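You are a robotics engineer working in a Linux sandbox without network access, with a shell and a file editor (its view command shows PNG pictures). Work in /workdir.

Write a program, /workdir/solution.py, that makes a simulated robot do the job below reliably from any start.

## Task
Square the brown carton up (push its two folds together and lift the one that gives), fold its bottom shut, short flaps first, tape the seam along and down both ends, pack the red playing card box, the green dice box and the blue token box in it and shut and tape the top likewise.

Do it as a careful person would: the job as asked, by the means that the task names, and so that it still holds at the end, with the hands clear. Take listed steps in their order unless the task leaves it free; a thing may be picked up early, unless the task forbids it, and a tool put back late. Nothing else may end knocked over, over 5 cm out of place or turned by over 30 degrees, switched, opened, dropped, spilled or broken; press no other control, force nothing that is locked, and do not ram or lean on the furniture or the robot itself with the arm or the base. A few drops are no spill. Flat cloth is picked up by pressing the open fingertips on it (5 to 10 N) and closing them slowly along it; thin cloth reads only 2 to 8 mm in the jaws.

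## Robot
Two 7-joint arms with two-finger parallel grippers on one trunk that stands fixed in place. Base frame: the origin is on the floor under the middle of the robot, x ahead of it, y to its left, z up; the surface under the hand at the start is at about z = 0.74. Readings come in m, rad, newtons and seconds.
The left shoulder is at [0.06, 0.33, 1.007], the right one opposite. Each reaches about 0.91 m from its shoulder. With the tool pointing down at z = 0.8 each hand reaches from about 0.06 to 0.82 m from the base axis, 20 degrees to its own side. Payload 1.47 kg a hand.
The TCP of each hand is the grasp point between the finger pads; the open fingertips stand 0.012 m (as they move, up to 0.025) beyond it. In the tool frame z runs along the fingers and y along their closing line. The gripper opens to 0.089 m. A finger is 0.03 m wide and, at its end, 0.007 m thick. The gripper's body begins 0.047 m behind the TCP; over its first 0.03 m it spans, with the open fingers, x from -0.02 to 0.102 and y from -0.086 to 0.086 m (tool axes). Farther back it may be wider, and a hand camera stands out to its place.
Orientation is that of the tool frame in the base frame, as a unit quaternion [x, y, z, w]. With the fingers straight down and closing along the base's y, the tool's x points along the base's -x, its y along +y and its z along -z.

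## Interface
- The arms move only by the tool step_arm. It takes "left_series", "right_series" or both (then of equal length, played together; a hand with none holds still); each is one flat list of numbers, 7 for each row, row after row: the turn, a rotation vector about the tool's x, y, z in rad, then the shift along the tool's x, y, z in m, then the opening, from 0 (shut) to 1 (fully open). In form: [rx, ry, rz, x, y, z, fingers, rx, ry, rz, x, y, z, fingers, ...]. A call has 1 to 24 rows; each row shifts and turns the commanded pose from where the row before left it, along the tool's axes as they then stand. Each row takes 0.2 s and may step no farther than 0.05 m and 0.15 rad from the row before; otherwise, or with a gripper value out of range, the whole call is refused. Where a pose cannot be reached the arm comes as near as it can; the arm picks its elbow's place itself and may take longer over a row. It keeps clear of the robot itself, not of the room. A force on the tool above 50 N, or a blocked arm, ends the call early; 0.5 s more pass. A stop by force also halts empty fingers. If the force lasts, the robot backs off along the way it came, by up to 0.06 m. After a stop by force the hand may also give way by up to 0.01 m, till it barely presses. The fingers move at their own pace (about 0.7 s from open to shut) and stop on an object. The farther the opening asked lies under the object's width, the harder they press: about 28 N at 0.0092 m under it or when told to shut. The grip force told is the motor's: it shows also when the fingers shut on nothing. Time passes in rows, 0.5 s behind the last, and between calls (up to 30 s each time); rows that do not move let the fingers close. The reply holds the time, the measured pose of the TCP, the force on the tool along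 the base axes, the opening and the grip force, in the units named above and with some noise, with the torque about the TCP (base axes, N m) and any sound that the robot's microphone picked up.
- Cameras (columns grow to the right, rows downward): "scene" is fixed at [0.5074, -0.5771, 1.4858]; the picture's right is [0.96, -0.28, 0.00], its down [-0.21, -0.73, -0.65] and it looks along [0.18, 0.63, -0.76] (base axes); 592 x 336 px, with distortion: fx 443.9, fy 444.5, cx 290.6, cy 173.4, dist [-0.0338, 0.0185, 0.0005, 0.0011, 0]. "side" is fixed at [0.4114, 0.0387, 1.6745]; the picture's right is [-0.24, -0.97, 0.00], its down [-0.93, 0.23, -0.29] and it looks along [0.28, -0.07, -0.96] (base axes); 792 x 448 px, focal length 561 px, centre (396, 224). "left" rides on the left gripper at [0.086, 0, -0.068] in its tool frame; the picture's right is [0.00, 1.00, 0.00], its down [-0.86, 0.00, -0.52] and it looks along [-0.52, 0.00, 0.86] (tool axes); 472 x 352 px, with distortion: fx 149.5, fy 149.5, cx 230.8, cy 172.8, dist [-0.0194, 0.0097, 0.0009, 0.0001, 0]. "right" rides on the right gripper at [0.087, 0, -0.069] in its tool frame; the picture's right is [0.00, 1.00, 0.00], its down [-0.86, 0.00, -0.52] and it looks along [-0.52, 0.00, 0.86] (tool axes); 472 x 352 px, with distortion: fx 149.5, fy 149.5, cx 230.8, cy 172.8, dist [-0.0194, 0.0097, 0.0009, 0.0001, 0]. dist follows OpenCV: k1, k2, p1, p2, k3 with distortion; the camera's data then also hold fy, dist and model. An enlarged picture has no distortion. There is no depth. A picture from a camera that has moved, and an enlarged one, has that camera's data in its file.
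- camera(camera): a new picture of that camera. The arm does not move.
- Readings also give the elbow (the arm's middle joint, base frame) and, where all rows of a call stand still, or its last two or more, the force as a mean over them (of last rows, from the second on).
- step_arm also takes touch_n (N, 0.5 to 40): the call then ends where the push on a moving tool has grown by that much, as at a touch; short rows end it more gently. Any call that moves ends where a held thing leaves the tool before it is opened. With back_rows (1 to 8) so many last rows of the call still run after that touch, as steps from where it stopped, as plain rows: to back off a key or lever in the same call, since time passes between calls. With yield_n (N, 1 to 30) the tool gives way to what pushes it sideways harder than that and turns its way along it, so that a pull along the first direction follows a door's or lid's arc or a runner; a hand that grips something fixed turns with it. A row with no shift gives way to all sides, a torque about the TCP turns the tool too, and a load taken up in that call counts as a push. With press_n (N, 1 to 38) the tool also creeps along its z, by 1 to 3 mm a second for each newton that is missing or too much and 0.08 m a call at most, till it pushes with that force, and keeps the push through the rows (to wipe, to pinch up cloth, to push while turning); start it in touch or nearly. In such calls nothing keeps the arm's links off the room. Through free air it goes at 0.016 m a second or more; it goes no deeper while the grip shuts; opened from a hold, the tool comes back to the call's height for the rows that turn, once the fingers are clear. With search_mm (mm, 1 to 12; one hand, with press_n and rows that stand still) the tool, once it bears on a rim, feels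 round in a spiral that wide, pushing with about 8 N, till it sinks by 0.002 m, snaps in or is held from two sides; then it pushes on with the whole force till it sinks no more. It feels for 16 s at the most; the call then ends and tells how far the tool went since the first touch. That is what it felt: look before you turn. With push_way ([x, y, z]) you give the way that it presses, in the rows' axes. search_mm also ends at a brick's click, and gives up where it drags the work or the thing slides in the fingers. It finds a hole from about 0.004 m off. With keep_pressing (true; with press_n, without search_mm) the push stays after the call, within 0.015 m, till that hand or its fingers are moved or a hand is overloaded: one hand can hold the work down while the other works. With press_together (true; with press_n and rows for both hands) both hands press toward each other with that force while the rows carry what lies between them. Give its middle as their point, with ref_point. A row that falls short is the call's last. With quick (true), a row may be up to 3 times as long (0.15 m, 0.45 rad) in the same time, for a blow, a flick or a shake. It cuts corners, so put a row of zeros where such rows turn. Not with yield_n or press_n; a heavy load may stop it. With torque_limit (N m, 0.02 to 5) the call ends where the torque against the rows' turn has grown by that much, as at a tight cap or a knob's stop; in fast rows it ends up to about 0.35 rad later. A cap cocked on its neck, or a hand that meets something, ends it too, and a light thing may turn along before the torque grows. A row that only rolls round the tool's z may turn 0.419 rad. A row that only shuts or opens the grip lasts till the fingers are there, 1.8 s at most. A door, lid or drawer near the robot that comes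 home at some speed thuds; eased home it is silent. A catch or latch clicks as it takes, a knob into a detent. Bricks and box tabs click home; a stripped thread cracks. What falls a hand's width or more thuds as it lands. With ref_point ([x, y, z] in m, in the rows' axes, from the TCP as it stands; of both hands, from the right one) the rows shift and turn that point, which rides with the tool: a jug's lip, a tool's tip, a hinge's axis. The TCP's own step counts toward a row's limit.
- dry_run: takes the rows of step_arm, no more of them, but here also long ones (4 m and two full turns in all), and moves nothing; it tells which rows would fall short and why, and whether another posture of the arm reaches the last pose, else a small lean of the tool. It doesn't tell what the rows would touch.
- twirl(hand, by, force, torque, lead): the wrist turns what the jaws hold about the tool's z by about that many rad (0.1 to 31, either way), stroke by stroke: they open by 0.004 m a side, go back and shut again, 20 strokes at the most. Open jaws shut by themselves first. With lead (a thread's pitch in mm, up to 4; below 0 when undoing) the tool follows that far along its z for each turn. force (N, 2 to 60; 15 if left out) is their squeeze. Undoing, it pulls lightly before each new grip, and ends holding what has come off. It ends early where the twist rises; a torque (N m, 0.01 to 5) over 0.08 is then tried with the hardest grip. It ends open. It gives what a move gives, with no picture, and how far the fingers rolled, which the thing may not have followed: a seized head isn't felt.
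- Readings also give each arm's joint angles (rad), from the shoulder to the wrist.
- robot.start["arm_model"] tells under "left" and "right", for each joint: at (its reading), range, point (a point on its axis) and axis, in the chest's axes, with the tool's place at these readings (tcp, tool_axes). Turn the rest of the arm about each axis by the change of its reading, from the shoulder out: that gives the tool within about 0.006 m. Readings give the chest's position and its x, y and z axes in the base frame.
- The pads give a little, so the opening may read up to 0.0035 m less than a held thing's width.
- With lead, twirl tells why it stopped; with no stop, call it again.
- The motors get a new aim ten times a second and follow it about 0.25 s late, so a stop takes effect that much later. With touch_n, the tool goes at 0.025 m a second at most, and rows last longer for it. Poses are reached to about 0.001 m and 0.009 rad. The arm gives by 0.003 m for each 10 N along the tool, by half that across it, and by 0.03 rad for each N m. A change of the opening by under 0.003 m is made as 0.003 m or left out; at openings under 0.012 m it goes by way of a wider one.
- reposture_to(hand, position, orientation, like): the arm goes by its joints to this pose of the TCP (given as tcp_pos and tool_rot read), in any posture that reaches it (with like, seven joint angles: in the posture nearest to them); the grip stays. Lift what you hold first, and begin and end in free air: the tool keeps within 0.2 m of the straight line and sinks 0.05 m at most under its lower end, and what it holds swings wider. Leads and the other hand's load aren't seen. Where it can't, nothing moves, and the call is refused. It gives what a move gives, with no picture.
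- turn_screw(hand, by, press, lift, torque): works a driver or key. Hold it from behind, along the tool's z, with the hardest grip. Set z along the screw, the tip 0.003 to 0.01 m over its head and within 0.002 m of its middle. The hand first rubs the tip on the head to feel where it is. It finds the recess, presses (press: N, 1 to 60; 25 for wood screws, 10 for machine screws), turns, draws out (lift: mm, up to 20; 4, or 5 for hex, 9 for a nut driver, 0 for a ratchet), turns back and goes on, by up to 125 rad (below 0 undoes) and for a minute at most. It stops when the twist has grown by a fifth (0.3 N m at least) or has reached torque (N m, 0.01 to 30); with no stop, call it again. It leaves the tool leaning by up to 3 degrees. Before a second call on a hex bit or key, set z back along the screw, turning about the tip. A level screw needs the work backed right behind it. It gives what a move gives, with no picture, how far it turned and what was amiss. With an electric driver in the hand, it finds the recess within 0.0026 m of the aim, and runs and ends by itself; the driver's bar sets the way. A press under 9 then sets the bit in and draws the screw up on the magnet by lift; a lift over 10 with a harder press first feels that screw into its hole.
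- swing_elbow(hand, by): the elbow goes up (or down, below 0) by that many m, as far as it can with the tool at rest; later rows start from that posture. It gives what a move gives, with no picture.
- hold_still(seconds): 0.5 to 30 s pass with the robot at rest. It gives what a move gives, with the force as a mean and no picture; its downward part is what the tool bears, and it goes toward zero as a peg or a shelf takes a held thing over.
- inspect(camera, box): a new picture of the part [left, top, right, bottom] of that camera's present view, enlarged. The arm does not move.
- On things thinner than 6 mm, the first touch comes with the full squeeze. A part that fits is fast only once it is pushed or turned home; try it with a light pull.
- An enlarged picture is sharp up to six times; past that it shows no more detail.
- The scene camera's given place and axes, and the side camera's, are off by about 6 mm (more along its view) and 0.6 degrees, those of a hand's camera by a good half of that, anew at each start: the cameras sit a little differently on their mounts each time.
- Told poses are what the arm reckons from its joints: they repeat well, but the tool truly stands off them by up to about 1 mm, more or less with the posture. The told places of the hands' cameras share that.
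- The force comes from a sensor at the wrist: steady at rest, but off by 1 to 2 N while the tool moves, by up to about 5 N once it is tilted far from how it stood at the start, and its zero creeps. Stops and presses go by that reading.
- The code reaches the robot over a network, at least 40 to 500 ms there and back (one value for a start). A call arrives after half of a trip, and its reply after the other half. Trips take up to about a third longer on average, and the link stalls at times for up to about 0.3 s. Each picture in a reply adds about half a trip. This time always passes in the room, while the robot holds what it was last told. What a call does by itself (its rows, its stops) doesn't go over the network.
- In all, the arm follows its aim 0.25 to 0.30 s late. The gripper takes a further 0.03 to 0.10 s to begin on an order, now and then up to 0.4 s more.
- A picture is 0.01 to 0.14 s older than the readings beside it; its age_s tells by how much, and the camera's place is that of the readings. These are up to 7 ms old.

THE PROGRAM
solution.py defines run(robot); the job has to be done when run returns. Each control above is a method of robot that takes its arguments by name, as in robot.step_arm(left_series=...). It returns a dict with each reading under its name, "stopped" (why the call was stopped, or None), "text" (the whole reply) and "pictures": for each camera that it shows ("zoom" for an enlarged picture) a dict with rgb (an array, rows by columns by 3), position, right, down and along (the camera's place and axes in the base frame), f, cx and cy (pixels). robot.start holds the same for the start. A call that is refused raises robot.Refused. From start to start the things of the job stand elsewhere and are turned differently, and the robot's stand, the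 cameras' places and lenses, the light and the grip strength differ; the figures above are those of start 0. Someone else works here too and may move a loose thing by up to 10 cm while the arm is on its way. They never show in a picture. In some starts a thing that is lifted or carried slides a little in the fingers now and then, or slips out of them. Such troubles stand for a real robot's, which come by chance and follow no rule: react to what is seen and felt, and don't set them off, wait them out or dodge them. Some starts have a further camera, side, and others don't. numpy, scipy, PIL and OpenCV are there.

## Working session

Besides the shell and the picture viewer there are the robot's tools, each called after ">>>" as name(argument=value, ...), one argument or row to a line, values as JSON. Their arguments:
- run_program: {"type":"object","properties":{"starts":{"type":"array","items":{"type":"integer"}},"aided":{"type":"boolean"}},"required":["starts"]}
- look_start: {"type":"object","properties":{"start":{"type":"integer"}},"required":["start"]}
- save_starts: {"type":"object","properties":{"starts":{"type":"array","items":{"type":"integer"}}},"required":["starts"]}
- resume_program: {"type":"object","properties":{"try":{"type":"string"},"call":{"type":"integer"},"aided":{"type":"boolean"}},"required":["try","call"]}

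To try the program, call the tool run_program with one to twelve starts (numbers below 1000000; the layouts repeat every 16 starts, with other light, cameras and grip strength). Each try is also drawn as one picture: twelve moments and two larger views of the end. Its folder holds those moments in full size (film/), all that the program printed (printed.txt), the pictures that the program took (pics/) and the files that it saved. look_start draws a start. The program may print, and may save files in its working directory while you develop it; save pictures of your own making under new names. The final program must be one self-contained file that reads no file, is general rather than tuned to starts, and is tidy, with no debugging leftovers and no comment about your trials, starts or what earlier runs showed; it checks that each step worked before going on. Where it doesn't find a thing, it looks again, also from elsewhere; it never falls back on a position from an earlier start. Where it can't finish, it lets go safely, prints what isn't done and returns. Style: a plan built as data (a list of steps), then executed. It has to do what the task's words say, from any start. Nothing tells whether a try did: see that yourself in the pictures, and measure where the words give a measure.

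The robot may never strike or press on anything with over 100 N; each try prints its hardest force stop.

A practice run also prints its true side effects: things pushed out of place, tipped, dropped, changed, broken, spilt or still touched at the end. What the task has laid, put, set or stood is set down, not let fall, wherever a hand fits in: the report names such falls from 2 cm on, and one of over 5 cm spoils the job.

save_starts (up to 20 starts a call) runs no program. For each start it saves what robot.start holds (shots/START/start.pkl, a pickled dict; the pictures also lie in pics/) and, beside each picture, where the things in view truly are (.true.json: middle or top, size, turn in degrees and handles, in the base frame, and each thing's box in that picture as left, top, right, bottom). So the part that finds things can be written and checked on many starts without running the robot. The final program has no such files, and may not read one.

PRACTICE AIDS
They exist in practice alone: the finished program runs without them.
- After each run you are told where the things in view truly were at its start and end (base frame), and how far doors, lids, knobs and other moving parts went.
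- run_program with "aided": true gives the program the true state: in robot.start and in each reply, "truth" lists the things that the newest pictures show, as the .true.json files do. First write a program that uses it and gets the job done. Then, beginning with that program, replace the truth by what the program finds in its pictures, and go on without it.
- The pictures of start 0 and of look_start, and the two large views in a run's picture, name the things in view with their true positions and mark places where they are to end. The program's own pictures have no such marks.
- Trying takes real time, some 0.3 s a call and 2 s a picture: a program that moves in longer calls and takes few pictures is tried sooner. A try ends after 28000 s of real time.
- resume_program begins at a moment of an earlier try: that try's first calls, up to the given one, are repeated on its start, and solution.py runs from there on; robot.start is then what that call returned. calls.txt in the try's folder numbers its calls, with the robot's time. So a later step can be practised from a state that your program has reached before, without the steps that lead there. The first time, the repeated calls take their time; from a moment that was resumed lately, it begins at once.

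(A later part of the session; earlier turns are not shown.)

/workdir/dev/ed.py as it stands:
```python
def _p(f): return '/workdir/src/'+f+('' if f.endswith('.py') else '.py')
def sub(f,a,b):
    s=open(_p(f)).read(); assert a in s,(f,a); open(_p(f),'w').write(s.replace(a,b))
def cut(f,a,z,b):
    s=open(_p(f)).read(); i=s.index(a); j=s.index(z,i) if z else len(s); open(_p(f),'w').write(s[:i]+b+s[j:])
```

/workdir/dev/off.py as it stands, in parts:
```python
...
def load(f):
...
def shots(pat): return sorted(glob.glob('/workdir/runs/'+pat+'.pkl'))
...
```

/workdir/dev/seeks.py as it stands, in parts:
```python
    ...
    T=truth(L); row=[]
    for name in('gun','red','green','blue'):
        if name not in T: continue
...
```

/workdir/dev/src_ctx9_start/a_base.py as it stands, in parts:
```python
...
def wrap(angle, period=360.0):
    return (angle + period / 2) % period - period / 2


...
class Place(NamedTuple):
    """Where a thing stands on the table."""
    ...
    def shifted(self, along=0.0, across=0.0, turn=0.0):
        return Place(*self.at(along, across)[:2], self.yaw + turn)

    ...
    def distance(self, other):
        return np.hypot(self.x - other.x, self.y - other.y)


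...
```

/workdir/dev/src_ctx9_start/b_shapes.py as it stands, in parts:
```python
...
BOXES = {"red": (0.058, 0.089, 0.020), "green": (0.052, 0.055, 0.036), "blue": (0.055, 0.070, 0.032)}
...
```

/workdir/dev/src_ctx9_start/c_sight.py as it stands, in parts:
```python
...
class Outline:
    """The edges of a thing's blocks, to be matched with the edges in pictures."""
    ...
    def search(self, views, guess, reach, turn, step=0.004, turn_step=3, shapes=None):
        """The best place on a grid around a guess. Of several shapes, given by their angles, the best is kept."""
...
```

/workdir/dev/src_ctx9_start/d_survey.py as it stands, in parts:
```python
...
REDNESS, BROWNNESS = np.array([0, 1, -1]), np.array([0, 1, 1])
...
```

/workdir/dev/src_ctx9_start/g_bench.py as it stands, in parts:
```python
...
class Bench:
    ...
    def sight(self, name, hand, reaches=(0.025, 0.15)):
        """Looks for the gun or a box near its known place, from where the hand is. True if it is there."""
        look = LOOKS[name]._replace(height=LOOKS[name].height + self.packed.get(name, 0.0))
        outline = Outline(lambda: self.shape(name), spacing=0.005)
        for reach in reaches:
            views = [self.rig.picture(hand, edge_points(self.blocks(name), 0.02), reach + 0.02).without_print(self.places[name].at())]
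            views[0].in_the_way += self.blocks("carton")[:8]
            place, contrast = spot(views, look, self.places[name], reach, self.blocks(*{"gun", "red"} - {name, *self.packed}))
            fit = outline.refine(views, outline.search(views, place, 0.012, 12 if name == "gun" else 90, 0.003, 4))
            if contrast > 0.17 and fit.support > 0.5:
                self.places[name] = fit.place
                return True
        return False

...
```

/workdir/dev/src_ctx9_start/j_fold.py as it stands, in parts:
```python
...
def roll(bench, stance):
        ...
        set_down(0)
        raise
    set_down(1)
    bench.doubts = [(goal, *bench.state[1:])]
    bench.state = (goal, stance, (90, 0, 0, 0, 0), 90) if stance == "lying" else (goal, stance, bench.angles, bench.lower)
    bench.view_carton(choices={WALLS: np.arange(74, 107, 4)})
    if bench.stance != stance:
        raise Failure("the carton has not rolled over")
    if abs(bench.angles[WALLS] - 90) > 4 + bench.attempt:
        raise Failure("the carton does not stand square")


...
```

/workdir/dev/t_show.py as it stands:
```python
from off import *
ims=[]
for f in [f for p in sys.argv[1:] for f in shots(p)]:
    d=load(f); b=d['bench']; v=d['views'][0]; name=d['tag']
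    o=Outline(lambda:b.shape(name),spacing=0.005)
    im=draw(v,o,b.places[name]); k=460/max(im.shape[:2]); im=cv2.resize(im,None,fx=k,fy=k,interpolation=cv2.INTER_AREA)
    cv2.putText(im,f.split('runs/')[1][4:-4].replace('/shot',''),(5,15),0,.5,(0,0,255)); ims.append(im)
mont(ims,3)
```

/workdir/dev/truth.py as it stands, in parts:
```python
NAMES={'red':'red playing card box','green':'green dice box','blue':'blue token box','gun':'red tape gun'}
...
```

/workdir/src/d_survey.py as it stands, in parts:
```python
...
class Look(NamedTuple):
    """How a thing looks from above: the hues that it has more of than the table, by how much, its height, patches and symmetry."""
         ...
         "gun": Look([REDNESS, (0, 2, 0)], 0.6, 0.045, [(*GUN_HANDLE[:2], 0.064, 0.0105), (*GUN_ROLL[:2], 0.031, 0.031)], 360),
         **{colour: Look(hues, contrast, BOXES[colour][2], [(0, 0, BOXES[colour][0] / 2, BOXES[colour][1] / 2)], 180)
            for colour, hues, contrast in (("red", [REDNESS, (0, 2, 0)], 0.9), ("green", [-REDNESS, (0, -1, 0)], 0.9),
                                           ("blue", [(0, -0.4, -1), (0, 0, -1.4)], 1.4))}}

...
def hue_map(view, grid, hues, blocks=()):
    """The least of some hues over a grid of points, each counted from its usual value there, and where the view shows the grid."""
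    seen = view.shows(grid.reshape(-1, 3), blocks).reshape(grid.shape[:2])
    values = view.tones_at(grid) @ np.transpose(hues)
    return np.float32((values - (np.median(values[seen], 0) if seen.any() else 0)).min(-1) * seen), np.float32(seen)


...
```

```bash
cd /workdir/dev; cat > trace.py <<'E'
"""trace.py run : true places of loose things whenever they changed"""
from off import *
last={}
for f in shots(sys.argv[1]+'/shot_*'):
    T=pickle.load(open(f,'rb'))['T']
    for k,t in T.items():
        if 'centre' in t and 'yaw' in t and 'flap' not in k and 'wall' not in k and k!='brown carton':
            p=np.r_[t['centre'],t['yaw']/1e3]
            if k in last and np.abs(p-last[k][0]).max()>.003: print(k,last[k][1],last[k][0],'->',f.split('shot_')[1][:4],p)
            last[k]=p,f.split('shot_')[1][:4]
E
python trace.py 055_start15; cat /tmp/new.txt; cat ../src/i_flat.py; sed -n 40,90p ../src/h_room.py
```

```text
valve spool 0014 [ 0.581 -0.638  0.764 -0.088] -> 0019 [ 0.582 -0.69   0.764 -0.088]
white washer 0014 [ 0.663 -0.635  0.758  0.092] -> 0019 [ 0.665 -0.687  0.758  0.092]
valve spool 0022 [ 0.582 -0.69   0.764 -0.088] -> 0026 [ 0.581 -0.638  0.764 -0.088]
white washer 0022 [ 0.665 -0.687  0.758  0.092] -> 0026 [ 0.663 -0.635  0.758  0.092]
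faucet lever 0022 [ 0.73  -0.685  0.771 -0.088] -> 0029 [ 0.728 -0.633  0.771 -0.088]
green dice box 0032 [ 0.484  0.013  0.758 -0.042] -> 0042 [ 0.416  0.006  0.758 -0.105]
blue token box 0032 [0.668 0.133 0.756 0.062] -> 0042 [0.67  0.137 0.756 0.068]


# ---------------------------------------------------------------------------- steps: from flat to square

def find_carton(bench):
    """Finds the flat carton. Three views of it from each hand then tell how the cameras sit on their mounts."""
    rig, shots = bench.rig, []
    coarse, fine = (Outline(lambda: bench.shape("carton"), spacing=spacing) for spacing in (0.012, 0.008))
    for views in bench.overviews():
        place, contrast = spot(views, LOOKS["carton"], Place(0.55, -0.2, 0), 0.35)
        fit = coarse.refine(views, coarse.search(views, place, 0.04, 180, 0.008, 4))
        if contrast > 0.15 and fit.support > 0.35:
            break
    else:
        raise Failure("the carton is not to be seen")
    flat = bench.places["carton"] = fit.place._replace(yaw=wrap(fit.place.yaw + 90) - 90)
    for turn, height in ((125, 0.32), (85, 0.2), (40, 0.32)):
        poses = {}
        for hand, arm in rig.arms.items():
            pos = np.array([min(flat.x, 0.55), flat.y - 0.13 * SIDE[hand], TABLE + height])
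            poses[hand] = arm.within_reach(Pose(pos, tool_axes(-Z, heading(yaw_of(pos - arm.shoulder) - SIDE[hand] * turn)), 1.0))
        rig.move(**poses)
        for hand in HANDS:
            view = rig.picture(hand, edge_points(bench.blocks("carton"), 0.03), 0.02)
            shots.append((hand, rig.measured(hand), view, fine.refine([view], coarse.search([view], flat, 0.02, 6))))
    if any(fit.support < 0.4 or fit.place.distance(flat) > 0.016 for *_, fit in shots):
        raise Failure("the views of the carton do not agree")
    rig.mount_error = mount_errors(shots, fine)


def find_the_rest(bench):
    views = bench.seek(["gun", *BOXES])
    bench.front = border(views, Place(0.2, -0.25, 0), 0.4, 0.7, 0, 1)[0]
    bench.places["leaflet"] = border(views, bench.front.shifted(0.28), 0.35, 0.42, 0.35, -1)[0]
    bench.leftmost = max(bench.front.local(bench.places[name].at())[1] for name in BOXES)


def make_room(bench):
    """Slides the flat carton under two fingertips to where both hands have room and reach to square it."""
    rig, cost = bench.rig, squaring_cost(bench)
    goal = cheapest(cost, Place(0.5, -0.25, -90), 0.18, 24)
    for _ in range(6):
        flat = bench.view_carton()
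        if cost(flat) < cost(goal) + 1 or flat.distance(goal) < 0.006 and abs(flat.yaw - goal.yaw) < 3:
            return
        route = sliding_route(bench, goal)
        spots = sliding_spots(bench, route)
        rig.approach(**series([on_flat(rig, flat, spots, 0.14)] + [on_flat(rig, place, spots, 0) for place in route]))
        bench.confirm("carton")
        rig.move(rest=2, **on_flat(rig, flat, spots, 0.008))
        rig.tare(*HANDS)
        gap = rig.bear(partial(on_flat, rig, flat, spots), -0.003, 6, -0.009).mean()
        rig.move(step=0.012, **series([on_flat(rig, place, spots, gap) for place in route]))
        bench.places["carton"] = route[-1]
    raise Failure("the carton does not follow the hands")


def square(bench):
    """Opens the walls, bends them well past square and lets them come back slowly."""
    rig, any_angle = bench.rig, {WALLS: np.arange(2, 120, 6)}
    if bench.attempt:
        bench.view_carton(choices=any_angle)
        if bench.angles[WALLS] < 12:
            make_room(bench)
    start = np.clip(bench.angles[WALLS], 2, 90)
    base = bench.carton.shifted(-WIDTH / 2 * cos(bench.angles[WALLS]))
    ready = on_folds(base, start, 0.009)
    rig.approach(**{hand: [pose.moved(0.13 * Z), pose, on_folds(base, 90, 0)[hand]] for hand, pose in ready.items()})
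    bench.confirm("carton")
    rig.move(step=0.012, rest=2, **ready)
    rig.tare(*HANDS)
    if start < 12:
        break_folds(rig, base)
    rig.move(step=0.008, turn=0.05, **series([on_folds(base, angle, -0.0035) for angle in np.linspace(max(start, 30), 90, 7)]))
    rig.shift("right", -0.002 * Z)
    rig.move(step=0.02, left=[at_fold(base, "left", along, height, 27) for along, height in ((-0.106, 0.02), (-0.12, 0.08), (-0.24, 0.2))])
    rig.move(step=0.013, rest=2, right=[on_folds(base, angle, -0.002)["right"] for angle in range(94, 140, 5)])
    rig.move(step=0.008, rest=2, right=[on_folds(base, angle, -0.002)["right"].moved(np.interp(angle, (90, 120), (0.004, 0)) * Z)
                                        for angle in range(135, 89, -5)])
    rig.shift("right", 0.012 * Z, step=0.002)
    bench.places["carton"], bench.angles[WALLS] = base, 90
    bench.view_carton(choices=any_angle)
    if abs(bench.angles[WALLS] - 90) > 13:
        raise Failure("the walls are not square")


def break_folds(rig, base):
    """Pushes the two folds together, harder each time, and lifts the right one until the walls have opened to 30 degrees."""
    gaps = rig.bear(partial(on_folds, base, 0), -0.005, 8, -0.014) - 0.003
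    for force in (30, 36, 41):
        gaps = rig.bear(partial(on_folds, base, 8), gaps, force, -0.04)
        lifting = [on_folds(base, *way) for way in ((9, 0.7 * gaps), (15, 0.45 * gaps), (22, 0.25 * gaps), (30, -0.004))]
        rig.move(step=0.008, **series(lifting))
        if np.linalg.norm(rig.force("right") - rig.force("left")) < 22:
            return
        rig.move(step=0.008, **series(lifting[::-1]))
    rig.move(step=0.004, **series([on_folds(base, 0, -0.007), on_folds(base, 0, 0.009)]))
    raise Failure("the folds do not give")
    """The cost, as a function of the flat carton's place, of squaring it there."""
    room = crowding(bench, [Block(np.array([-0.017, 0, 0]), (0.187, 0.116, 0.06)), Block(0.005 * X, (0.21, 0.02, 0.06))], 0.02)

    def cost(flat):
        base = flat.shifted(-WIDTH / 2)
        pairs = [on_folds(base, 0, -0.017), {"right": on_folds(base, 135, 0)["right"]}, clamping(base, FLANK, 0, (0.02, 0.04), 0)]
        return (room(flat) + strain(bench.rig, pairs) + ((flat.yaw + 90) / 15) ** 2 + ((flat.x - 0.5) / 0.08) ** 2
                + overhang(bench, flat.world([(-0.17, -0.05, 0), (0.17, -0.05, 0)]), 0.04))
    return cost


WORK_ROOM = [Block(np.zeros(3), (END + 0.02, 0.125, 0.06)), Block(0.1 * Z, (0.2, 0.1, 0.04)), Block(0.2 * Z, (0.3, 0.16, 0.1))]


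def work_place(bench, box_cost=np.inf):
    """Where the standing carton is best folded, taped and packed."""
    room = crowding(bench, WORK_ROOM, 0.025, box_cost)

    def cost(place):
        pairs = [{"left": on_lid(place, "on flaps", *SIDE_HOLD, 0, 0.02)}, clamping(place, 0.14, 90, (0.015, 0.032), 0.02),
                 on_long_flaps(place, "on flaps", 0, 0.02, 0.1), on_short_flaps(place, "on flaps", 150)]
        return (room(place) + strain(bench.rig, pairs) + ((place.yaw - handy_yaw(bench.rig, place)) / 3) ** 2
                + ((place.x - 0.48) / 0.04) ** 2 + ((place.y + 0.19) / 0.1) ** 2 + lacking(place.y, -0.27, 0.015)
                + overhang(bench, place.world([(-END, -FLANK, 0), (END, -FLANK, 0)]), 0.03)
                + lacking(bench.leftmost - bench.front.local(place.at(-END))[1], 0.13, 0.015))
    return cheapest(cost, Place(0.5, -0.2, -78), 0.18, 18)


def sliding_route(bench, goal):
    """Places that take the flat carton toward a goal, round the other things, as far as one stroke can turn it."""
    room, start = crowding(bench, [Block(np.zeros(3), (0.172, 0.117, 0.06))], 0.025), bench.carton
    reach = min(1.0, 45 / max(abs(wrap(goal.yaw - start.yaw)), 1))

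    def detour(direct):
        return cheapest(lambda place: room(place) + (place.distance(direct) / 0.04) ** 2
                        + overhang(bench, place.world([(-0.07, 0, 0), (0.07, 0, 0)]), 0.04), direct, 0.09, 0)
    return [start] + [goal if share == 1 else detour(start.toward(goal, share)) for share in np.linspace(0, reach, 6)[1:]]


def sliding_spots(bench, route):
    """Where along the flat carton the left and the right hand best press to take it along a route."""
    def cost(spots):
        pairs = [on_flat(bench.rig, place, spots, 0) for place in route]
        apart = []
        for pair, (hand, other) in itertools.product(pairs, (HANDS, HANDS[::-1])):
            arm = Place(*pair[hand].pos[:2], yaw_of(pair[hand].pos - bench.rig.arms[hand].shoulder))
            ahead, aside, _ = arm.local(pair[other].pos)
            apart.append(max(ahead, SIDE[hand] * aside))
        return (strain(bench.rig, pairs) + lacking(apart, 0.15, 0.01) + lacking(np.ptp(spots), 0.22, 0.02) + (sum(spots) / 0.1) ** 2
                + overhang(bench, [place.at(along) for place in route for along in spots], 0.03))
    return min(itertools.permutations(np.linspace(-0.15, 0.15, 11), 2), key=cost)
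```

```bash
cd /workdir/dev; for r in 053_start15 053_start0 053_start12 053_start2 055_start2 055_start8 055_start25 052_start7 052_start13; do echo $r; python trace.py $r | grep "box\|gun" | awk '{ if ($0 ~ /-> 0[01]/) print }' | cut -c1-130 | head -4; done; ls ../runs/055_start15/film; awk '$1>=26 && $1<=42' ../runs/053_start15/log.txt | cut -c1-150 | head -24; cat /tmp/new.txt
```

```text
053_start15
red tape gun 0126 [ 0.633 -0.436  0.769 -0.016] -> 0135 [ 0.531 -0.443  1.153 -0.085]
red tape gun 0180 [ 0.532 -0.441  1.151 -0.084] -> 0186 [ 0.635 -0.436  0.847 -0.017]
red tape gun 0186 [ 0.635 -0.436  0.847 -0.017] -> 0191 [ 0.632 -0.437  0.769 -0.016]
053_start0
red tape gun 0106 [ 0.665 -0.447  0.769  0.03 ] -> 0114 [ 0.54  -0.435  1.149 -0.104]
red tape gun 0119 [ 0.54  -0.435  1.149 -0.104] -> 0159 [ 0.542 -0.433  1.149 -0.095]
red tape gun 0159 [ 0.542 -0.433  1.149 -0.095] -> 0163 [ 0.665 -0.449  0.849  0.03 ]
red tape gun 0163 [ 0.665 -0.449  0.849  0.03 ] -> 0168 [ 0.665 -0.447  0.769  0.03 ]
053_start12
green dice box 0038 [0.557 0.087 0.758 0.06 ] -> 0057 [0.617 0.065 0.758 0.073]
red tape gun 0120 [ 0.658 -0.417  0.769 -0.003] -> 0129 [ 0.506 -0.456  1.146 -0.083]
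red tape gun 0134 [ 0.506 -0.456  1.146 -0.083] -> 0171 [ 0.505 -0.455  1.145 -0.079]
red tape gun 0171 [ 0.505 -0.455  1.145 -0.079] -> 0177 [ 0.661 -0.416  0.845 -0.003]
053_start2
055_start2
red tape gun 0113 [ 0.753 -0.393  0.769  0.025] -> 0122 [ 0.749 -0.425  0.769  0.041]
red tape gun 0132 [ 0.749 -0.425  0.769  0.041] -> 0141 [ 0.543 -0.392  1.099 -0.093]
red tape gun 0146 [ 0.543 -0.392  1.098 -0.093] -> 0186 [ 0.543 -0.392  1.098 -0.086]
red tape gun 0186 [ 0.543 -0.392  1.098 -0.086] -> 0190 [ 0.749 -0.422  0.848  0.042]
055_start8
red tape gun 0114 [ 0.585 -0.622  0.769 -0.005] -> 0122 [ 0.485 -0.531  1.101 -0.108]
red tape gun 0127 [ 0.485 -0.531  1.101 -0.107] -> 0169 [ 0.486 -0.531  1.097 -0.098]
red tape gun 0169 [ 0.486 -0.531  1.097 -0.098] -> 0173 [ 0.584 -0.622  0.847 -0.005]
red tape gun 0173 [ 0.584 -0.622  0.847 -0.005] -> 0178 [ 0.585 -0.621  0.769 -0.005]
055_start25
red tape gun 0107 [ 0.72  -0.455  0.769 -0.01 ] -> 0116 [ 0.511 -0.482  1.099 -0.088]
red tape gun 0162 [ 0.512 -0.481  1.099 -0.087] -> 0173 [ 0.721 -0.456  0.849 -0.01 ]
red tape gun 0173 [ 0.721 -0.456  0.849 -0.01 ] -> 0178 [ 0.719 -0.457  0.769 -0.01 ]
052_start7
red playing card box 0026 [ 0.376 -0.234  0.75   0.163] -> 0034 [ 0.382 -0.047  0.75   0.174]
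green dice box 0037 [ 0.509 -0.161  0.758  0.175] -> 0045 [ 0.461 -0.067  0.758  0.178]
red tape gun 0125 [ 0.401 -0.65   0.769  0.   ] -> 0133 [ 0.483 -0.541  1.149 -0.086]
red tape gun 0181 [ 0.483 -0.542  1.147 -0.084] -> 0188 [ 0.49  -0.545  1.148 -0.076]
052_start13
red tape gun 0125 [ 0.484 -0.533  0.769  0.015] -> 0134 [ 0.507 -0.489  1.148 -0.084]
red tape gun 0181 [ 0.509 -0.488  1.148 -0.084] -> 0188 [ 0.515 -0.487  1.148 -0.084]
00_0s.png
01_21s.png
02_40s.png
03_65s.png
04_83s.png
05_101s.png
06_130s.png
07_160s.png
08_190s.png
09_224s.png
10_269s.png
11_308s.png
26 SIGHT gun True [  0.632  -0.436 343.766] err -1.0 -0.5 -0.2
27 SIGHT red True [0.538 0.127 6.825] err 1.5 0.9 -0.2
27 ===== 2 clear a place to work
27 ===== 3 slide the carton clear
28 t60 make_room>view_carton>stand_by L F[ 0.1 -0.3  0.2] w88.8/0 e1.2 sw1 q[0.2 0.9 1. ] R F[-0.1 -0.2 -0.3] w88.8/0 e1.1 sw-16 q[0.5 1.5 1.1] 
30 FIT lying n2 at [  0.671  -0.177 -75.108] sup 0.55 {} ERR 0.4 -0.4 -0.6 z -67.3 | walls 2 flaps [0, 0, 0, 0] 0.4s
31 t64 make_room>approach L F[-0.1 -0.1  0.2] w0.0/22 e0.4 sw-3 q[0.1 0.8 1.5] R F[ 0.  -0.2  0.1] w0.0/23 e0.6 sw-16 q[0.4 0.9 1.4] 
33 FIT lying n2 at [  0.671  -0.177 -74.967] sup 0.57 {} ERR 0.2 -0.3 -0.5 z -67.3 | walls 2 flaps [0, 0, 0, 0] 0.4s
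34 t67 make_room L F[-0.2 -0.2  0.2] w0.0/23 e0.2 sw-3 q[0.1 0.5 1.5] R F[ 0.1 -0.1  0.1] w0.0/22 e0.7 sw-16 q[0.5 0.6 1.3] 
35 t68 make_room>bear L F[-0.2  1.   2.8] w0.0/23 e2.8 sw-3 q[0.1 0.5 1.5] R F[-1.7  0.1  3.3] w0.0/22 e1.7 sw-16 q[0.5 0.6 1.3] 
36 t70 make_room>bear L F[-1.5  1.8  4.6] w0.0/23 e4.1 sw-3 q[0.1 0.5 1.5] R F[-2.4  0.2  4.8] w0.0/23 e2.8 sw-16 q[0.5 0.6 1.3] 
37 t73 make_room L F[1.2 0.2 3.8] w0.0/23 e4.2 sw-3 q[0.1 0.5 1.5] R F[ 2.3 -1.   5.6] w0.0/22 e4.9 sw-14 q[0.4 0.7 1.3] 
38 t74 make_room>view_carton>stand_by L F[0.3 0.  0.3] w0.0/22 e0.4 sw-4 q[0.1 0.8 1.5] R F[-0.4  0.3 -0.2] w0.0/22 e0.7 sw-10 q[0.2 1.  1.4] 
39 t76 make_room>view_carton>stand_by L F[0.5 0.  0.1] w88.8/0 e0.8 sw2 q[0.2 1.2 1. ] R F[-0.5 -0.2 -0.1] w88.8/0 e0.7 sw-8 q[0.4 1.1 1.4] 
41 FIT lying n2 at [   0.629   -0.183 -100.034] sup 0.57 {} ERR 0.4 0.0 -0.5 z -67.3 | walls 2 flaps [0, 0, 0, 0] 0.4s
42 t79 make_room>approach L F[0.6 0.7 0.1] w0.0/20 e0.9 sw-4 q[0.1 0.8 1.5] R F[-0.5  0.2  0.3] w0.0/22 e0.5 sw-12 q[0.2 1.1 1.4] 
```

```bash
cat /tmp/new.txt; uptime
```

```text
040_start9   gu 0.66/0.17   6  re 0.49/0.14   3  gr 0.38/0.03   3  bl 0.26/0.06   4  ca 0.35 0 -3
051_start0   gu 0.74/0.19   9  re 0.45/0.14   7  gr 0.47/0.10   9  bl 0.24/0.07   7  ca 0.36 5 5
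051_start12  gu 0.60/0.20   7  re 0.53/0.17   3  gr 0.35/0.10   5  bl 0.23/0.05   4  ca 0.36 2 3
051_start13  gu 0.66/0.19   9  re 0.51/0.17   4  gr 0.57/0.09   1  bl 0.30/0.12   4  ca 0.30 1 1
051_start7   gu 0.68/0.19   1  re 0.53/0.13   1  gr 0.44/0.04   4  bl 0.22/0.06  11  ca 0.33 4 4
053_start15  gu 0.51/0.22   2  re 0.32/0.20   6  gr 0.31/0.12  11  bl 0.21/0.17   2  ca 0.30 5 5
053_start2   gu 0.67/0.22  14  re 0.28/0.28 614! gr 0.16/0.09  30! bl 0.29/0.13  12  ca 0.36 6 1
055_start25  gu 0.61/0.22   9  re 0.47/0.13   3  gr 0.35/0.14   5  bl 0.21/0.12   4  ca 0.37 5 -3
055_start8   gu 0.58/0.14   8  re 0.34/0.20   2  gr 0.22/0.04  16  bl 0.18/0.05   5  ca 0.32 2 1
start0       gu 0.48/0.17  15  re 0.37/0.20  19  gr 0.44/0.07   5  bl 0.16/0.10  24! ca 0.35 2 5
start1       gu 0.75/0.15  10  re 0.54/0.16   2  gr 0.53/0.05   5  bl 0.20/0.16  48! ca 0.36 1 -3
start2       gu 0.59/0.13  12  re 0.28/0.28 642! gr 0.26/0.08  16  bl 0.24/0.10  12  ca 0.36 6 1
start3       gu 0.38/0.17  11  re 0.40/0.11  10  gr 0.20/0.10  34! bl 0.22/0.12   8  ca 0.42 4 -1
start4       gu 0.72/0.16   3  re 0.41/0.14   7  gr 0.33/0.03  13  bl 0.21/0.09  30! ca 0.35 7 -1
start5       gu 0.29/0.14 106! re 0.35/0.12  10  gr 0.33/0.06  18  bl 0.11/0.09  33! ca 0.45 3 -1
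start6       gu 0.62/0.20   8  re 0.57/0.13   4  gr 0.44/0.05   6  bl 0.25/0.10   9  ca 0.35 2 -1
start7       gu 0.66/0.14   5  re 0.60/0.12   2  gr 0.48/0.05   3  bl 0.25/0.10   4  ca 0.38 4 4
start8       gu 0.67/0.13   8  re 0.34/0.22   6  gr 0.37/0.06  31! bl 0.26/0.10   5  ca 0.39 3 1
start9       gu 0.53/0.17  24! re 0.44/0.16   1  gr 0.42/0.06   0  bl 0.23/0.13  34! ca 0.40 5 -3
start10      gu 0.35/0.17  18  re 0.42/0.07  10  gr 0.49/0.05  18  bl 0.21/0.09  29! ca 0.42 1 2
start11      gu 0.57/0.11   8  re 0.41/0.09   5  gr 0.28/0.04  30! bl 0.22/0.07  21! ca 0.41 3 1
start12      gu 0.45/0.18  12  re 0.47/0.22   4  gr 0.46/0.06   3  bl 0.22/0.11   8  ca 0.39 3 3
start13      gu 0.57/0.20  10  re 0.61/0.14   4  gr 0.48/0.04   4  bl 0.22/0.10   2  ca 0.35 7 1
start14      gu 0.60/0.19  12  re 0.30/0.13   2  gr 0.43/0.04   7  bl 0.17/0.08  11  ca 0.32 2 0
start15      gu 0.45/0.16  10  re 0.40/0.19  12  gr 0.45/0.04   3  bl 0.24/0.09   6  ca 0.37 0 5
 02:13:00 up  5:26,  0 users,  load average: 1.19, 1.43, 1.07
```

```bash
cd /workdir/dev; python - <<'E'
from ed import *
sub('d_survey','''Look(hues, contrast, BOXES[colour][2], [''','''Look(hues, contrast, 0.6 * BOXES[colour][2], [''')
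sub('d_survey','''("green", [-REDNESS, (0, -1, 0)], 0.9),
                                           ("blue", [(0, -0.4, -1), (0, 0, -1.4)], 1.4))}}''','''("green", [-REDNESS, (0, -1.5, 0)], 0.7),
                                           ("blue", [(0, -0.4, -1), (0, 0, -1.4)], 0.45))}}''')
sub('d_survey','''    """The least of some hues over a grid of points, each counted from its usual value there, and where the view shows the grid."""''','''    """The least of some hues over a grid of points, each beyond grey and its usual value, and where the view shows the grid."""''')
sub('d_survey','''    return np.float32((values - (np.median(values[seen], 0) if seen.any() else 0)).min(-1) * seen), np.float32(seen)''','''    usual = np.maximum(np.median(values[seen], 0), 0) if seen.any() else 0
    return np.float32((values - usual).min(-1) * seen), np.float32(seen)''')
sub('j_fold','> 4 + bench.attempt:','> 7 + bench.attempt:')
sub('g_bench','outline.search(views, place, 0.012, 12 if','outline.search(views, place, 0.018, 12 if')
s=open('seeks.py').read().replace("for name in('gun','red','green','blue'):","for name in sys.argv[1].split(','):")
open('seeks.py','w').write(s)
E
cat > sights.py <<'E'
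"""sights.py pattern : re-run sight on saved shots"""
from off import *
E={}; _s=spot; C=[0,0]; _r=Outline.refine
def spot(*a):
    r=_s(*a); C[0]=r[1]; return r
def rf(*a):
    r=_r(*a); C[1]=r.support; return r
Outline.refine=rf
for f in [f for p in sys.argv[1:] for f in shots(p) if f[:-4].split('_')[-1] in NAMES]:
    d=load(f); b=d['bench']; v=d['views'][0]; name=d['tag']; T=d['T'].get(NAMES[name])
    if not T: continue
    true=Place(*T['centre'][:2],T['yaw'])
    if b.places[name].distance(true)>.06: continue
    b.places[name]=true.shifted(.004,.003); b.rig.picture=lambda *a:v
    ok=b.sight(name,v.hand,(.025,)); e=1e3*b.places[name].distance(true); ey=abs(wrap(b.places[name].yaw-true.yaw,{'gun':360,'green':90}.get(name,180)))
    if not ok or e>5 or ey>4 or C[0]<.22 or C[1]<.56: print(f.split('runs/')[1],ok,'%.1f %.1f'%(e,ey),np.round(C,2))
    E.setdefault((name,name in b.packed),[]).append([e,*C])
for k,r in E.items(): r=np.array(r); print(k,len(r),'median',np.round(np.median(r,0),2),'min',np.round(r.min(0),2))
E
(python seeks.py green,blue > /tmp/new.txt &) ; timeout 560 python sights.py '05*/shot_*' '04[5-9]*/shot_*'; cat /tmp/new.txt
```

```text
Traceback (most recent call last):
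  File "/workdir/dev/sights.py", line 15, in <module>
    ok=b.sight(name,v.hand,(.025,)); e=1e3*b.places[name].distance(true); ey=abs(wrap(b.places[name].yaw-true.yaw,{'gun':360,'green':90}.get(name,180)))
  File "<string>", line 1137, in sight
AttributeError: 'list' object has no attribute 'get'
```

```bash
cd /workdir/dev; sed -i "s/^    if not T: continue/    if not T or isinstance(b.packed,list): continue/" sights.py; timeout 570 python sights.py '05*/shot_*' '04[5-9]*/shot_*'; cat /tmp/new.txt
```

```text
051_start0/shot_0019_gun.pkl True 1.6 0.0 [0.   0.83]
051_start0/shot_0020_red.pkl True 1.4 0.1 [0.   0.96]
051_start0/shot_0021_green.pkl True 1.3 0.6 [0.   0.77]
051_start0/shot_0022_blue.pkl True 1.8 0.5 [0.   0.91]
051_start12/shot_0019_gun.pkl True 1.3 0.6 [0.   0.88]
051_start12/shot_0020_red.pkl True 0.5 0.4 [0.   0.92]
051_start12/shot_0021_green.pkl True 1.2 0.3 [0.   0.89]
051_start12/shot_0022_blue.pkl True 1.1 0.3 [0.   0.88]
051_start13/shot_0020_gun.pkl True 2.3 0.9 [0.   0.86]
051_start13/shot_0021_red.pkl True 0.7 0.4 [0.   0.87]
051_start13/shot_0022_green.pkl True 0.1 0.2 [0.   0.91]
051_start13/shot_0023_blue.pkl True 0.9 0.6 [0.  0.9]
051_start7/shot_0019_gun.pkl True 0.2 0.1 [0.   0.94]
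051_start7/shot_0020_red.pkl True 0.7 0.2 [0.   0.85]
051_start7/shot_0021_green.pkl True 0.7 0.2 [0.   0.85]
051_start7/shot_0022_blue.pkl True 1.2 0.2 [0.   0.86]
051_start7/shot_0026_red.pkl True 1.0 0.3 [0.   0.94]
051_start7/shot_0038_red.pkl True 0.5 0.6 [0.   0.98]
051_start7/shot_0046_red.pkl True 1.6 0.0 [0.   0.97]
051_start7/shot_0049_green.pkl True 1.0 0.1 [0.   0.95]
051_start7/shot_0057_green.pkl True 0.6 0.5 [0.   0.91]
052_start0/shot_0019_gun.pkl True 1.5 0.0 [0.  0.8]
052_start0/shot_0020_red.pkl True 1.2 0.2 [0.   0.94]
052_start0/shot_0021_green.pkl True 1.2 0.0 [0.   0.83]
052_start0/shot_0022_blue.pkl True 1.8 0.6 [0.   0.94]
052_start12/shot_0019_gun.pkl True 1.3 0.7 [0.   0.87]
052_start12/shot_0020_red.pkl True 0.7 0.5 [0.   0.93]
052_start12/shot_0021_green.pkl True 1.2 0.4 [0.   0.89]
052_start12/shot_0022_blue.pkl True 1.2 0.4 [0.   0.87]
052_start13/shot_0020_gun.pkl True 2.2 0.9 [0.   0.88]
052_start13/shot_0021_red.pkl True 0.3 0.4 [0.   0.88]
052_start13/shot_0022_green.pkl True 0.5 0.3 [0.   0.88]
052_start13/shot_0023_blue.pkl True 0.6 0.6 [0.   0.87]
052_start13/shot_0123_gun.pkl True 2.2 0.7 [0.   0.96]
052_start13/shot_0125_gun.pkl True 1.9 0.6 [0.   0.96]
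052_start7/shot_0019_gun.pkl True 0.3 0.3 [0.   0.95]
052_start7/shot_0020_red.pkl True 1.6 0.4 [0.   0.81]
052_start7/shot_0021_green.pkl True 0.8 0.7 [0.   0.81]
052_start7/shot_0022_blue.pkl True 0.0 0.4 [0.   0.93]
052_start7/shot_0026_red.pkl True 1.4 0.0 [0.   0.96]
052_start7/shot_0034_red.pkl True 1.4 0.1 [0.   0.96]
052_start7/shot_0037_green.pkl True 1.3 0.3 [0.   0.93]
052_start7/shot_0045_green.pkl True 1.6 0.3 [0.   0.97]
052_start7/shot_0123_gun.pkl True 1.6 0.1 [0.   0.97]
052_start7/shot_0125_gun.pkl True 1.3 0.3 [0.   0.97]
053_start0/shot_0019_gun.pkl True 0.7 0.2 [0.   0.92]
053_start0/shot_0020_red.pkl True 1.4 0.1 [0.   0.99]
053_start0/shot_0021_green.pkl True 1.3 0.7 [0.   0.77]
053_start0/shot_0022_blue.pkl True 1.9 0.5 [0.   0.95]
053_start0/shot_0104_gun.pkl True 0.5 0.1 [0.   0.96]
053_start0/shot_0106_gun.pkl True 0.9 0.1 [0.   0.96]
053_start0/shot_0168_gun.pkl True 1.1 0.0 [0.   0.97]
053_start0/shot_0228_red.pkl True 1.0 0.1 [0.   0.98]
053_start0/shot_0232_red.pkl True 2.1 0.1 [0.   0.84]
053_start0/shot_0246_red.pkl True 2.1 0.5 [0.   0.95]
053_start0/shot_0250_green.pkl True 1.2 0.1 [0.   0.97]
053_start0/shot_0254_green.pkl True 1.2 0.4 [0.   0.57]
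053_start0/shot_0267_green.pkl True 1.4 0.0 [0.   0.74]
053_start0/shot_0271_blue.pkl True 1.5 0.3 [0.   0.99]
053_start0/shot_0275_blue.pkl True 1.3 0.2 [0.   0.72]
053_start0/shot_0288_blue.pkl True 6.6 0.5 [0.   0.68]
053_start0/shot_0316_gun.pkl True 1.1 0.0 [0.   0.96]
053_start0/shot_0318_gun.pkl True 1.5 0.0 [0.   0.97]
053_start0/shot_0383_gun.pkl True 0.9 0.1 [0.   0.97]
053_start12/shot_0019_gun.pkl True 1.2 0.5 [0.   0.86]
053_start12/shot_0020_red.pkl True 1.0 0.5 [0.   0.93]
053_start12/shot_0021_green.pkl True 1.1 0.3 [0.   0.89]
053_start12/shot_0022_blue.pkl True 1.0 0.3 [0.   0.86]
053_start12/shot_0118_gun.pkl True 1.9 0.5 [0.   0.97]
053_start12/shot_0120_gun.pkl True 1.8 0.5 [0.   0.97]
053_start12/shot_0182_gun.pkl True 2.0 0.1 [0.   0.98]
053_start12/shot_0242_red.pkl True 0.8 0.6 [0.   0.94]
053_start12/shot_0246_red.pkl True 2.3 0.6 [0.   0.71]
053_start12/shot_0263_red.pkl True 1.2 0.2 [0.   0.89]
053_start12/shot_0268_green.pkl True 0.8 0.2 [0.   0.83]
053_start12/shot_0272_green.pkl True 1.2 0.1 [0.   0.54]
053_start12/shot_0285_green.pkl True 0.3 0.3 [0.   0.76]
053_start12/shot_0289_blue.pkl True 0.3 0.0 [0.   0.92]
053_start12/shot_0294_blue.pkl True 0.8 0.7 [0.  0.8]
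053_start12/shot_0307_blue.pkl True 4.0 0.0 [0.   0.68]
053_start12/shot_0336_gun.pkl True 1.8 0.1 [0.   0.97]
053_start12/shot_0338_gun.pkl True 1.5 0.1 [0.   0.97]
053_start12/shot_0402_gun.pkl True 1.0 0.0 [0.   0.96]
053_start15/shot_0019_gun.pkl True 5.8 0.7 [0.   0.83]
053_start15/shot_0021_green.pkl True 0.4 1.0 [0.   0.96]
053_start15/shot_0022_blue.pkl True 2.6 0.9 [0.   0.99]
053_start15/shot_0026_gun.pkl True 1.4 0.3 [0.   0.84]
053_start15/shot_0027_red.pkl True 1.6 0.2 [0.   0.94]
053_start15/shot_0124_gun.pkl True 3.2 0.7 [0.   0.89]
053_start15/shot_0126_gun.pkl True 2.5 0.8 [0.   0.81]
053_start15/shot_0191_gun.pkl True 2.9 1.1 [0.   0.91]
053_start15/shot_0249_red.pkl True 1.5 0.2 [0.   0.88]
053_start15/shot_0253_red.pkl True 1.3 0.3 [0.   0.98]
053_start15/shot_0267_red.pkl True 0.2 0.7 [0. 1.]
053_start15/shot_0271_green.pkl True 1.2 0.9 [0.   0.97]
053_start15/shot_0275_green.pkl True 1.9 0.8 [0.   0.93]
053_start15/shot_0288_green.pkl True 0.3 0.7 [0.   0.98]
053_start15/shot_0292_blue.pkl True 0.8 0.9 [0.   0.94]
053_start15/shot_0296_blue.pkl True 1.1 0.8 [0.   0.85]
053_start15/shot_0323_blue.pkl True 2.6 0.4 [0.   0.86]
053_start15/shot_0352_gun.pkl True 3.2 1.3 [0.   0.91]
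053_start15/shot_0354_gun.pkl True 2.5 1.3 [0.   0.79]
053_start2/shot_0020_red.pkl False 5.0 0.0 [0.   0.96]
053_start2/shot_0021_green.pkl True 1.8 0.3 [0.   0.98]
053_start2/shot_0022_blue.pkl True 1.6 0.4 [0.   0.83]
053_start2/shot_0106_gun.pkl True 1.5 0.5 [0.   0.96]
053_start2/shot_0108_gun.pkl True 1.4 0.5 [0.   0.97]
055_start15/shot_0019_gun.pkl True 5.1 0.7 [0.  0.8]
055_start15/shot_0021_green.pkl True 0.6 1.4 [0.   0.97]
055_start15/shot_0022_blue.pkl True 3.7 1.2 [0.   0.98]
055_start15/shot_0026_red.pkl True 1.9 0.5 [0.   0.95]
055_start2/shot_0020_red.pkl False 5.0 0.0 [0.   0.95]
055_start2/shot_0022_blue.pkl True 2.1 0.4 [0.   0.86]
055_start2/shot_0111_gun.pkl True 1.1 0.5 [0.   0.95]
055_start2/shot_0113_gun.pkl True 0.9 0.4 [0.   0.96]
055_start2/shot_0122_gun.pkl True 2.6 0.4 [0.   0.86]
055_start2/shot_0124_gun.pkl True 3.5 0.6 [0.   0.86]
055_start2/shot_0130_gun.pkl True 1.0 0.6 [0.   0.96]
055_start2/shot_0132_gun.pkl True 0.7 0.5 [0.   0.96]
055_start2/shot_0195_gun.pkl True 0.9 0.2 [0.   0.96]
055_start2/shot_0259_red.pkl True 2.3 0.5 [0.   0.97]
055_start2/shot_0263_red.pkl True 2.3 0.5 [0.   0.69]
055_start2/shot_0274_red.pkl True 2.9 0.2 [0.   0.97]
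055_start2/shot_0278_red.pkl True 2.0 0.0 [0.  0.6]
055_start2/shot_0292_red.pkl True 1.7 0.3 [0. 1.]
055_start25/shot_0020_red.pkl True 1.0 0.6 [0.   0.89]
055_start25/shot_0021_green.pkl True 1.1 0.1 [0.   0.84]
055_start25/shot_0022_blue.pkl True 1.5 0.3 [0.   0.91]
055_start25/shot_0105_gun.pkl True 1.6 0.2 [0.   0.97]
055_start25/shot_0107_gun.pkl True 1.7 0.1 [0.   0.97]
055_start25/shot_0178_gun.pkl True 1.1 0.4 [0.   0.97]
055_start25/shot_0237_red.pkl True 0.9 0.5 [0.   0.96]
055_start25/shot_0242_red.pkl True 1.5 0.7 [0.   0.76]
055_start25/shot_0256_red.pkl True 1.7 0.6 [0.   0.91]
055_start25/shot_0260_green.pkl True 0.8 0.2 [0.   0.93]
055_start25/shot_0265_green.pkl True 1.6 0.1 [0.   0.73]
055_start25/shot_0278_green.pkl True 2.2 0.6 [0.   0.96]
055_start25/shot_0282_blue.pkl True 0.8 0.5 [0.   0.97]
055_start25/shot_0286_blue.pkl True 0.2 0.0 [0.   0.79]
055_start25/shot_0299_blue.pkl True 1.1 0.4 [0.   0.99]
055_start25/shot_0327_gun.pkl True 1.4 0.4 [0.   0.97]
055_start25/shot_0329_gun.pkl True 2.0 0.4 [0.   0.99]
055_start25/shot_0394_gun.pkl True 2.7 0.3 [0.   0.96]
055_start8/shot_0019_gun.pkl True 1.6 0.1 [0.   0.89]
055_start8/shot_0020_red.pkl True 2.1 0.4 [0.   0.96]
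055_start8/shot_0021_green.pkl True 2.2 0.4 [0.   0.85]
055_start8/shot_0022_blue.pkl True 2.1 0.7 [0.   0.99]
055_start8/shot_0026_green.pkl True 1.9 0.0 [0.   0.91]
055_start8/shot_0112_gun.pkl True 0.5 0.5 [0.   0.84]
055_start8/shot_0114_gun.pkl True 0.9 0.5 [0.   0.87]
055_start8/shot_0178_gun.pkl True 1.0 1.0 [0.   0.84]
055_start8/shot_0238_red.pkl True 1.6 0.1 [0.   0.99]
055_start8/shot_0243_red.pkl True 0.5 0.2 [0.  0.9]
055_start8/shot_0258_red.pkl True 1.1 0.1 [0.   0.92]
055_start8/shot_0262_green.pkl True 1.4 0.0 [0.   0.85]
055_start8/shot_0271_green.pkl True 0.5 0.4 [0. 1.]
055_start8/shot_0276_green.pkl True 0.9 0.0 [0.   0.83]
055_start8/shot_0289_green.pkl True 0.9 0.3 [0.   0.89]
055_start8/shot_0293_blue.pkl True 1.0 0.2 [0.   0.89]
055_start8/shot_0297_blue.pkl True 1.8 0.2 [0.   0.85]
055_start8/shot_0310_blue.pkl True 5.2 0.3 [0.   0.76]
055_start8/shot_0339_gun.pkl True 1.2 1.0 [0.   0.84]
055_start8/shot_0341_gun.pkl True 1.1 1.1 [0.   0.84]
055_start8/shot_0402_gun.pkl True 0.4 0.5 [0.   0.83]
('gun', False) 56 median [1.45 0.   0.96] min [0.23 0.   0.79]
('red', False) 35 median [1.4  0.   0.94] min [0.27 0.   0.6 ]
('green', False) 31 median [1.18 0.   0.89] min [0.12 0.   0.54]
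('blue', False) 26 median [1.17 0.   0.89] min [0.03 0.   0.72]
('red', True) 6 median [1.46 0.   0.93] min [0.23 0.   0.89]
('green', True) 5 median [0.88 0.   0.89] min [0.33 0.   0.74]
('blue', True) 5 median [3.99 0.   0.76] min [1.06 0.   0.68]
```

```bash
cd /workdir/dev; python - <<'E'
s=open('sights.py').read()
s=s.replace("Outline.refine=rf","Outline.refine=rf; import off; off.spot=spot").replace("if not ok or e>5 or ey>4 or C[0]<.22 or C[1]<.56:","if not ok or e>7 or ey>4 or C[0]<.24:")
open('sights.py','w').write(s)
E
cat /tmp/new.txt; (timeout 570 python sights.py '053*/shot_*' | tail -18 > /tmp/a.txt) & timeout 570 python sights.py '055*/shot_*' | tail -18; wait; cat /tmp/a.txt; python t_show.py 055_start2/shot_0020_red 053_start0/shot_0254_green 053_start12/shot_0272_green
```

```text
040_start9   gr 0.53/0.00   5  bl 0.60/0.10   4  ca 0.30 0 -3
051_start0   gr 0.65/0.01   9  bl 0.53/0.14  10  ca 0.31 7 5
051_start12  gr 0.49/0.00   1  bl 0.48/0.02   0  ca 0.34 2 3
051_start13  gr 0.48/0.00   1  bl 0.42/0.00   2  ca 0.17 353 -89
051_start7   gr 0.57/0.00   7  bl 0.47/0.13  15  ca 0.21 7 4
053_start15  gr 0.59/0.02   3  bl 0.40/0.16   5  ca 0.29 5 5
053_start2   gr 0.27/0.03   5  bl 0.55/0.15  12  ca 0.21 6 1
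055_start25  gr 0.45/0.01   5  bl 0.46/0.04   2  ca 0.35 4 -3
055_start8   gr 0.26/0.04   7  bl 0.44/0.11   4  ca 0.32 2 1
055_start2/shot_0020_red.pkl False 5.0 0.0 [0.15 0.95]
('gun', False) 21 median [1.15 0.64 0.95] min [0.36 0.31 0.8 ]
('green', False) 9 median [1.11 0.7  0.85] min [0.53 0.43 0.73]
('blue', False) 8 median [1.64 0.76 0.9 ] min [0.22 0.5  0.79]
('red', False) 12 median [1.95 0.78 0.95] min [0.49 0.15 0.6 ]
('red', True) 3 median [1.68 0.84 0.92] min [1.09 0.81 0.91]
('green', True) 2 median [1.52 0.65 0.93] min [0.88 0.64 0.89]
('blue', True) 2 median [3.15 0.68 0.88] min [1.06 0.62 0.76]
053_start2/shot_0020_red.pkl False 5.0 0.0 [0.16 0.96]
('gun', False) 23 median [1.51 0.7  0.96] min [0.49 0.48 0.79]
('red', False) 10 median [1.43 0.8  0.94] min [0.8  0.16 0.71]
('green', False) 10 median [1.19 0.69 0.91] min [0.42 0.32 0.54]
('blue', False) 10 median [1.21 0.78 0.89] min [0.26 0.57 0.72]
('red', True) 3 median [1.24 0.84 0.95] min [0.23 0.83 0.89]
('green', True) 3 median [0.33 0.67 0.76] min [0.33 0.66 0.74]
('blue', True) 3 median [3.99 0.6  0.68] min [2.58 0.58 0.68]
```

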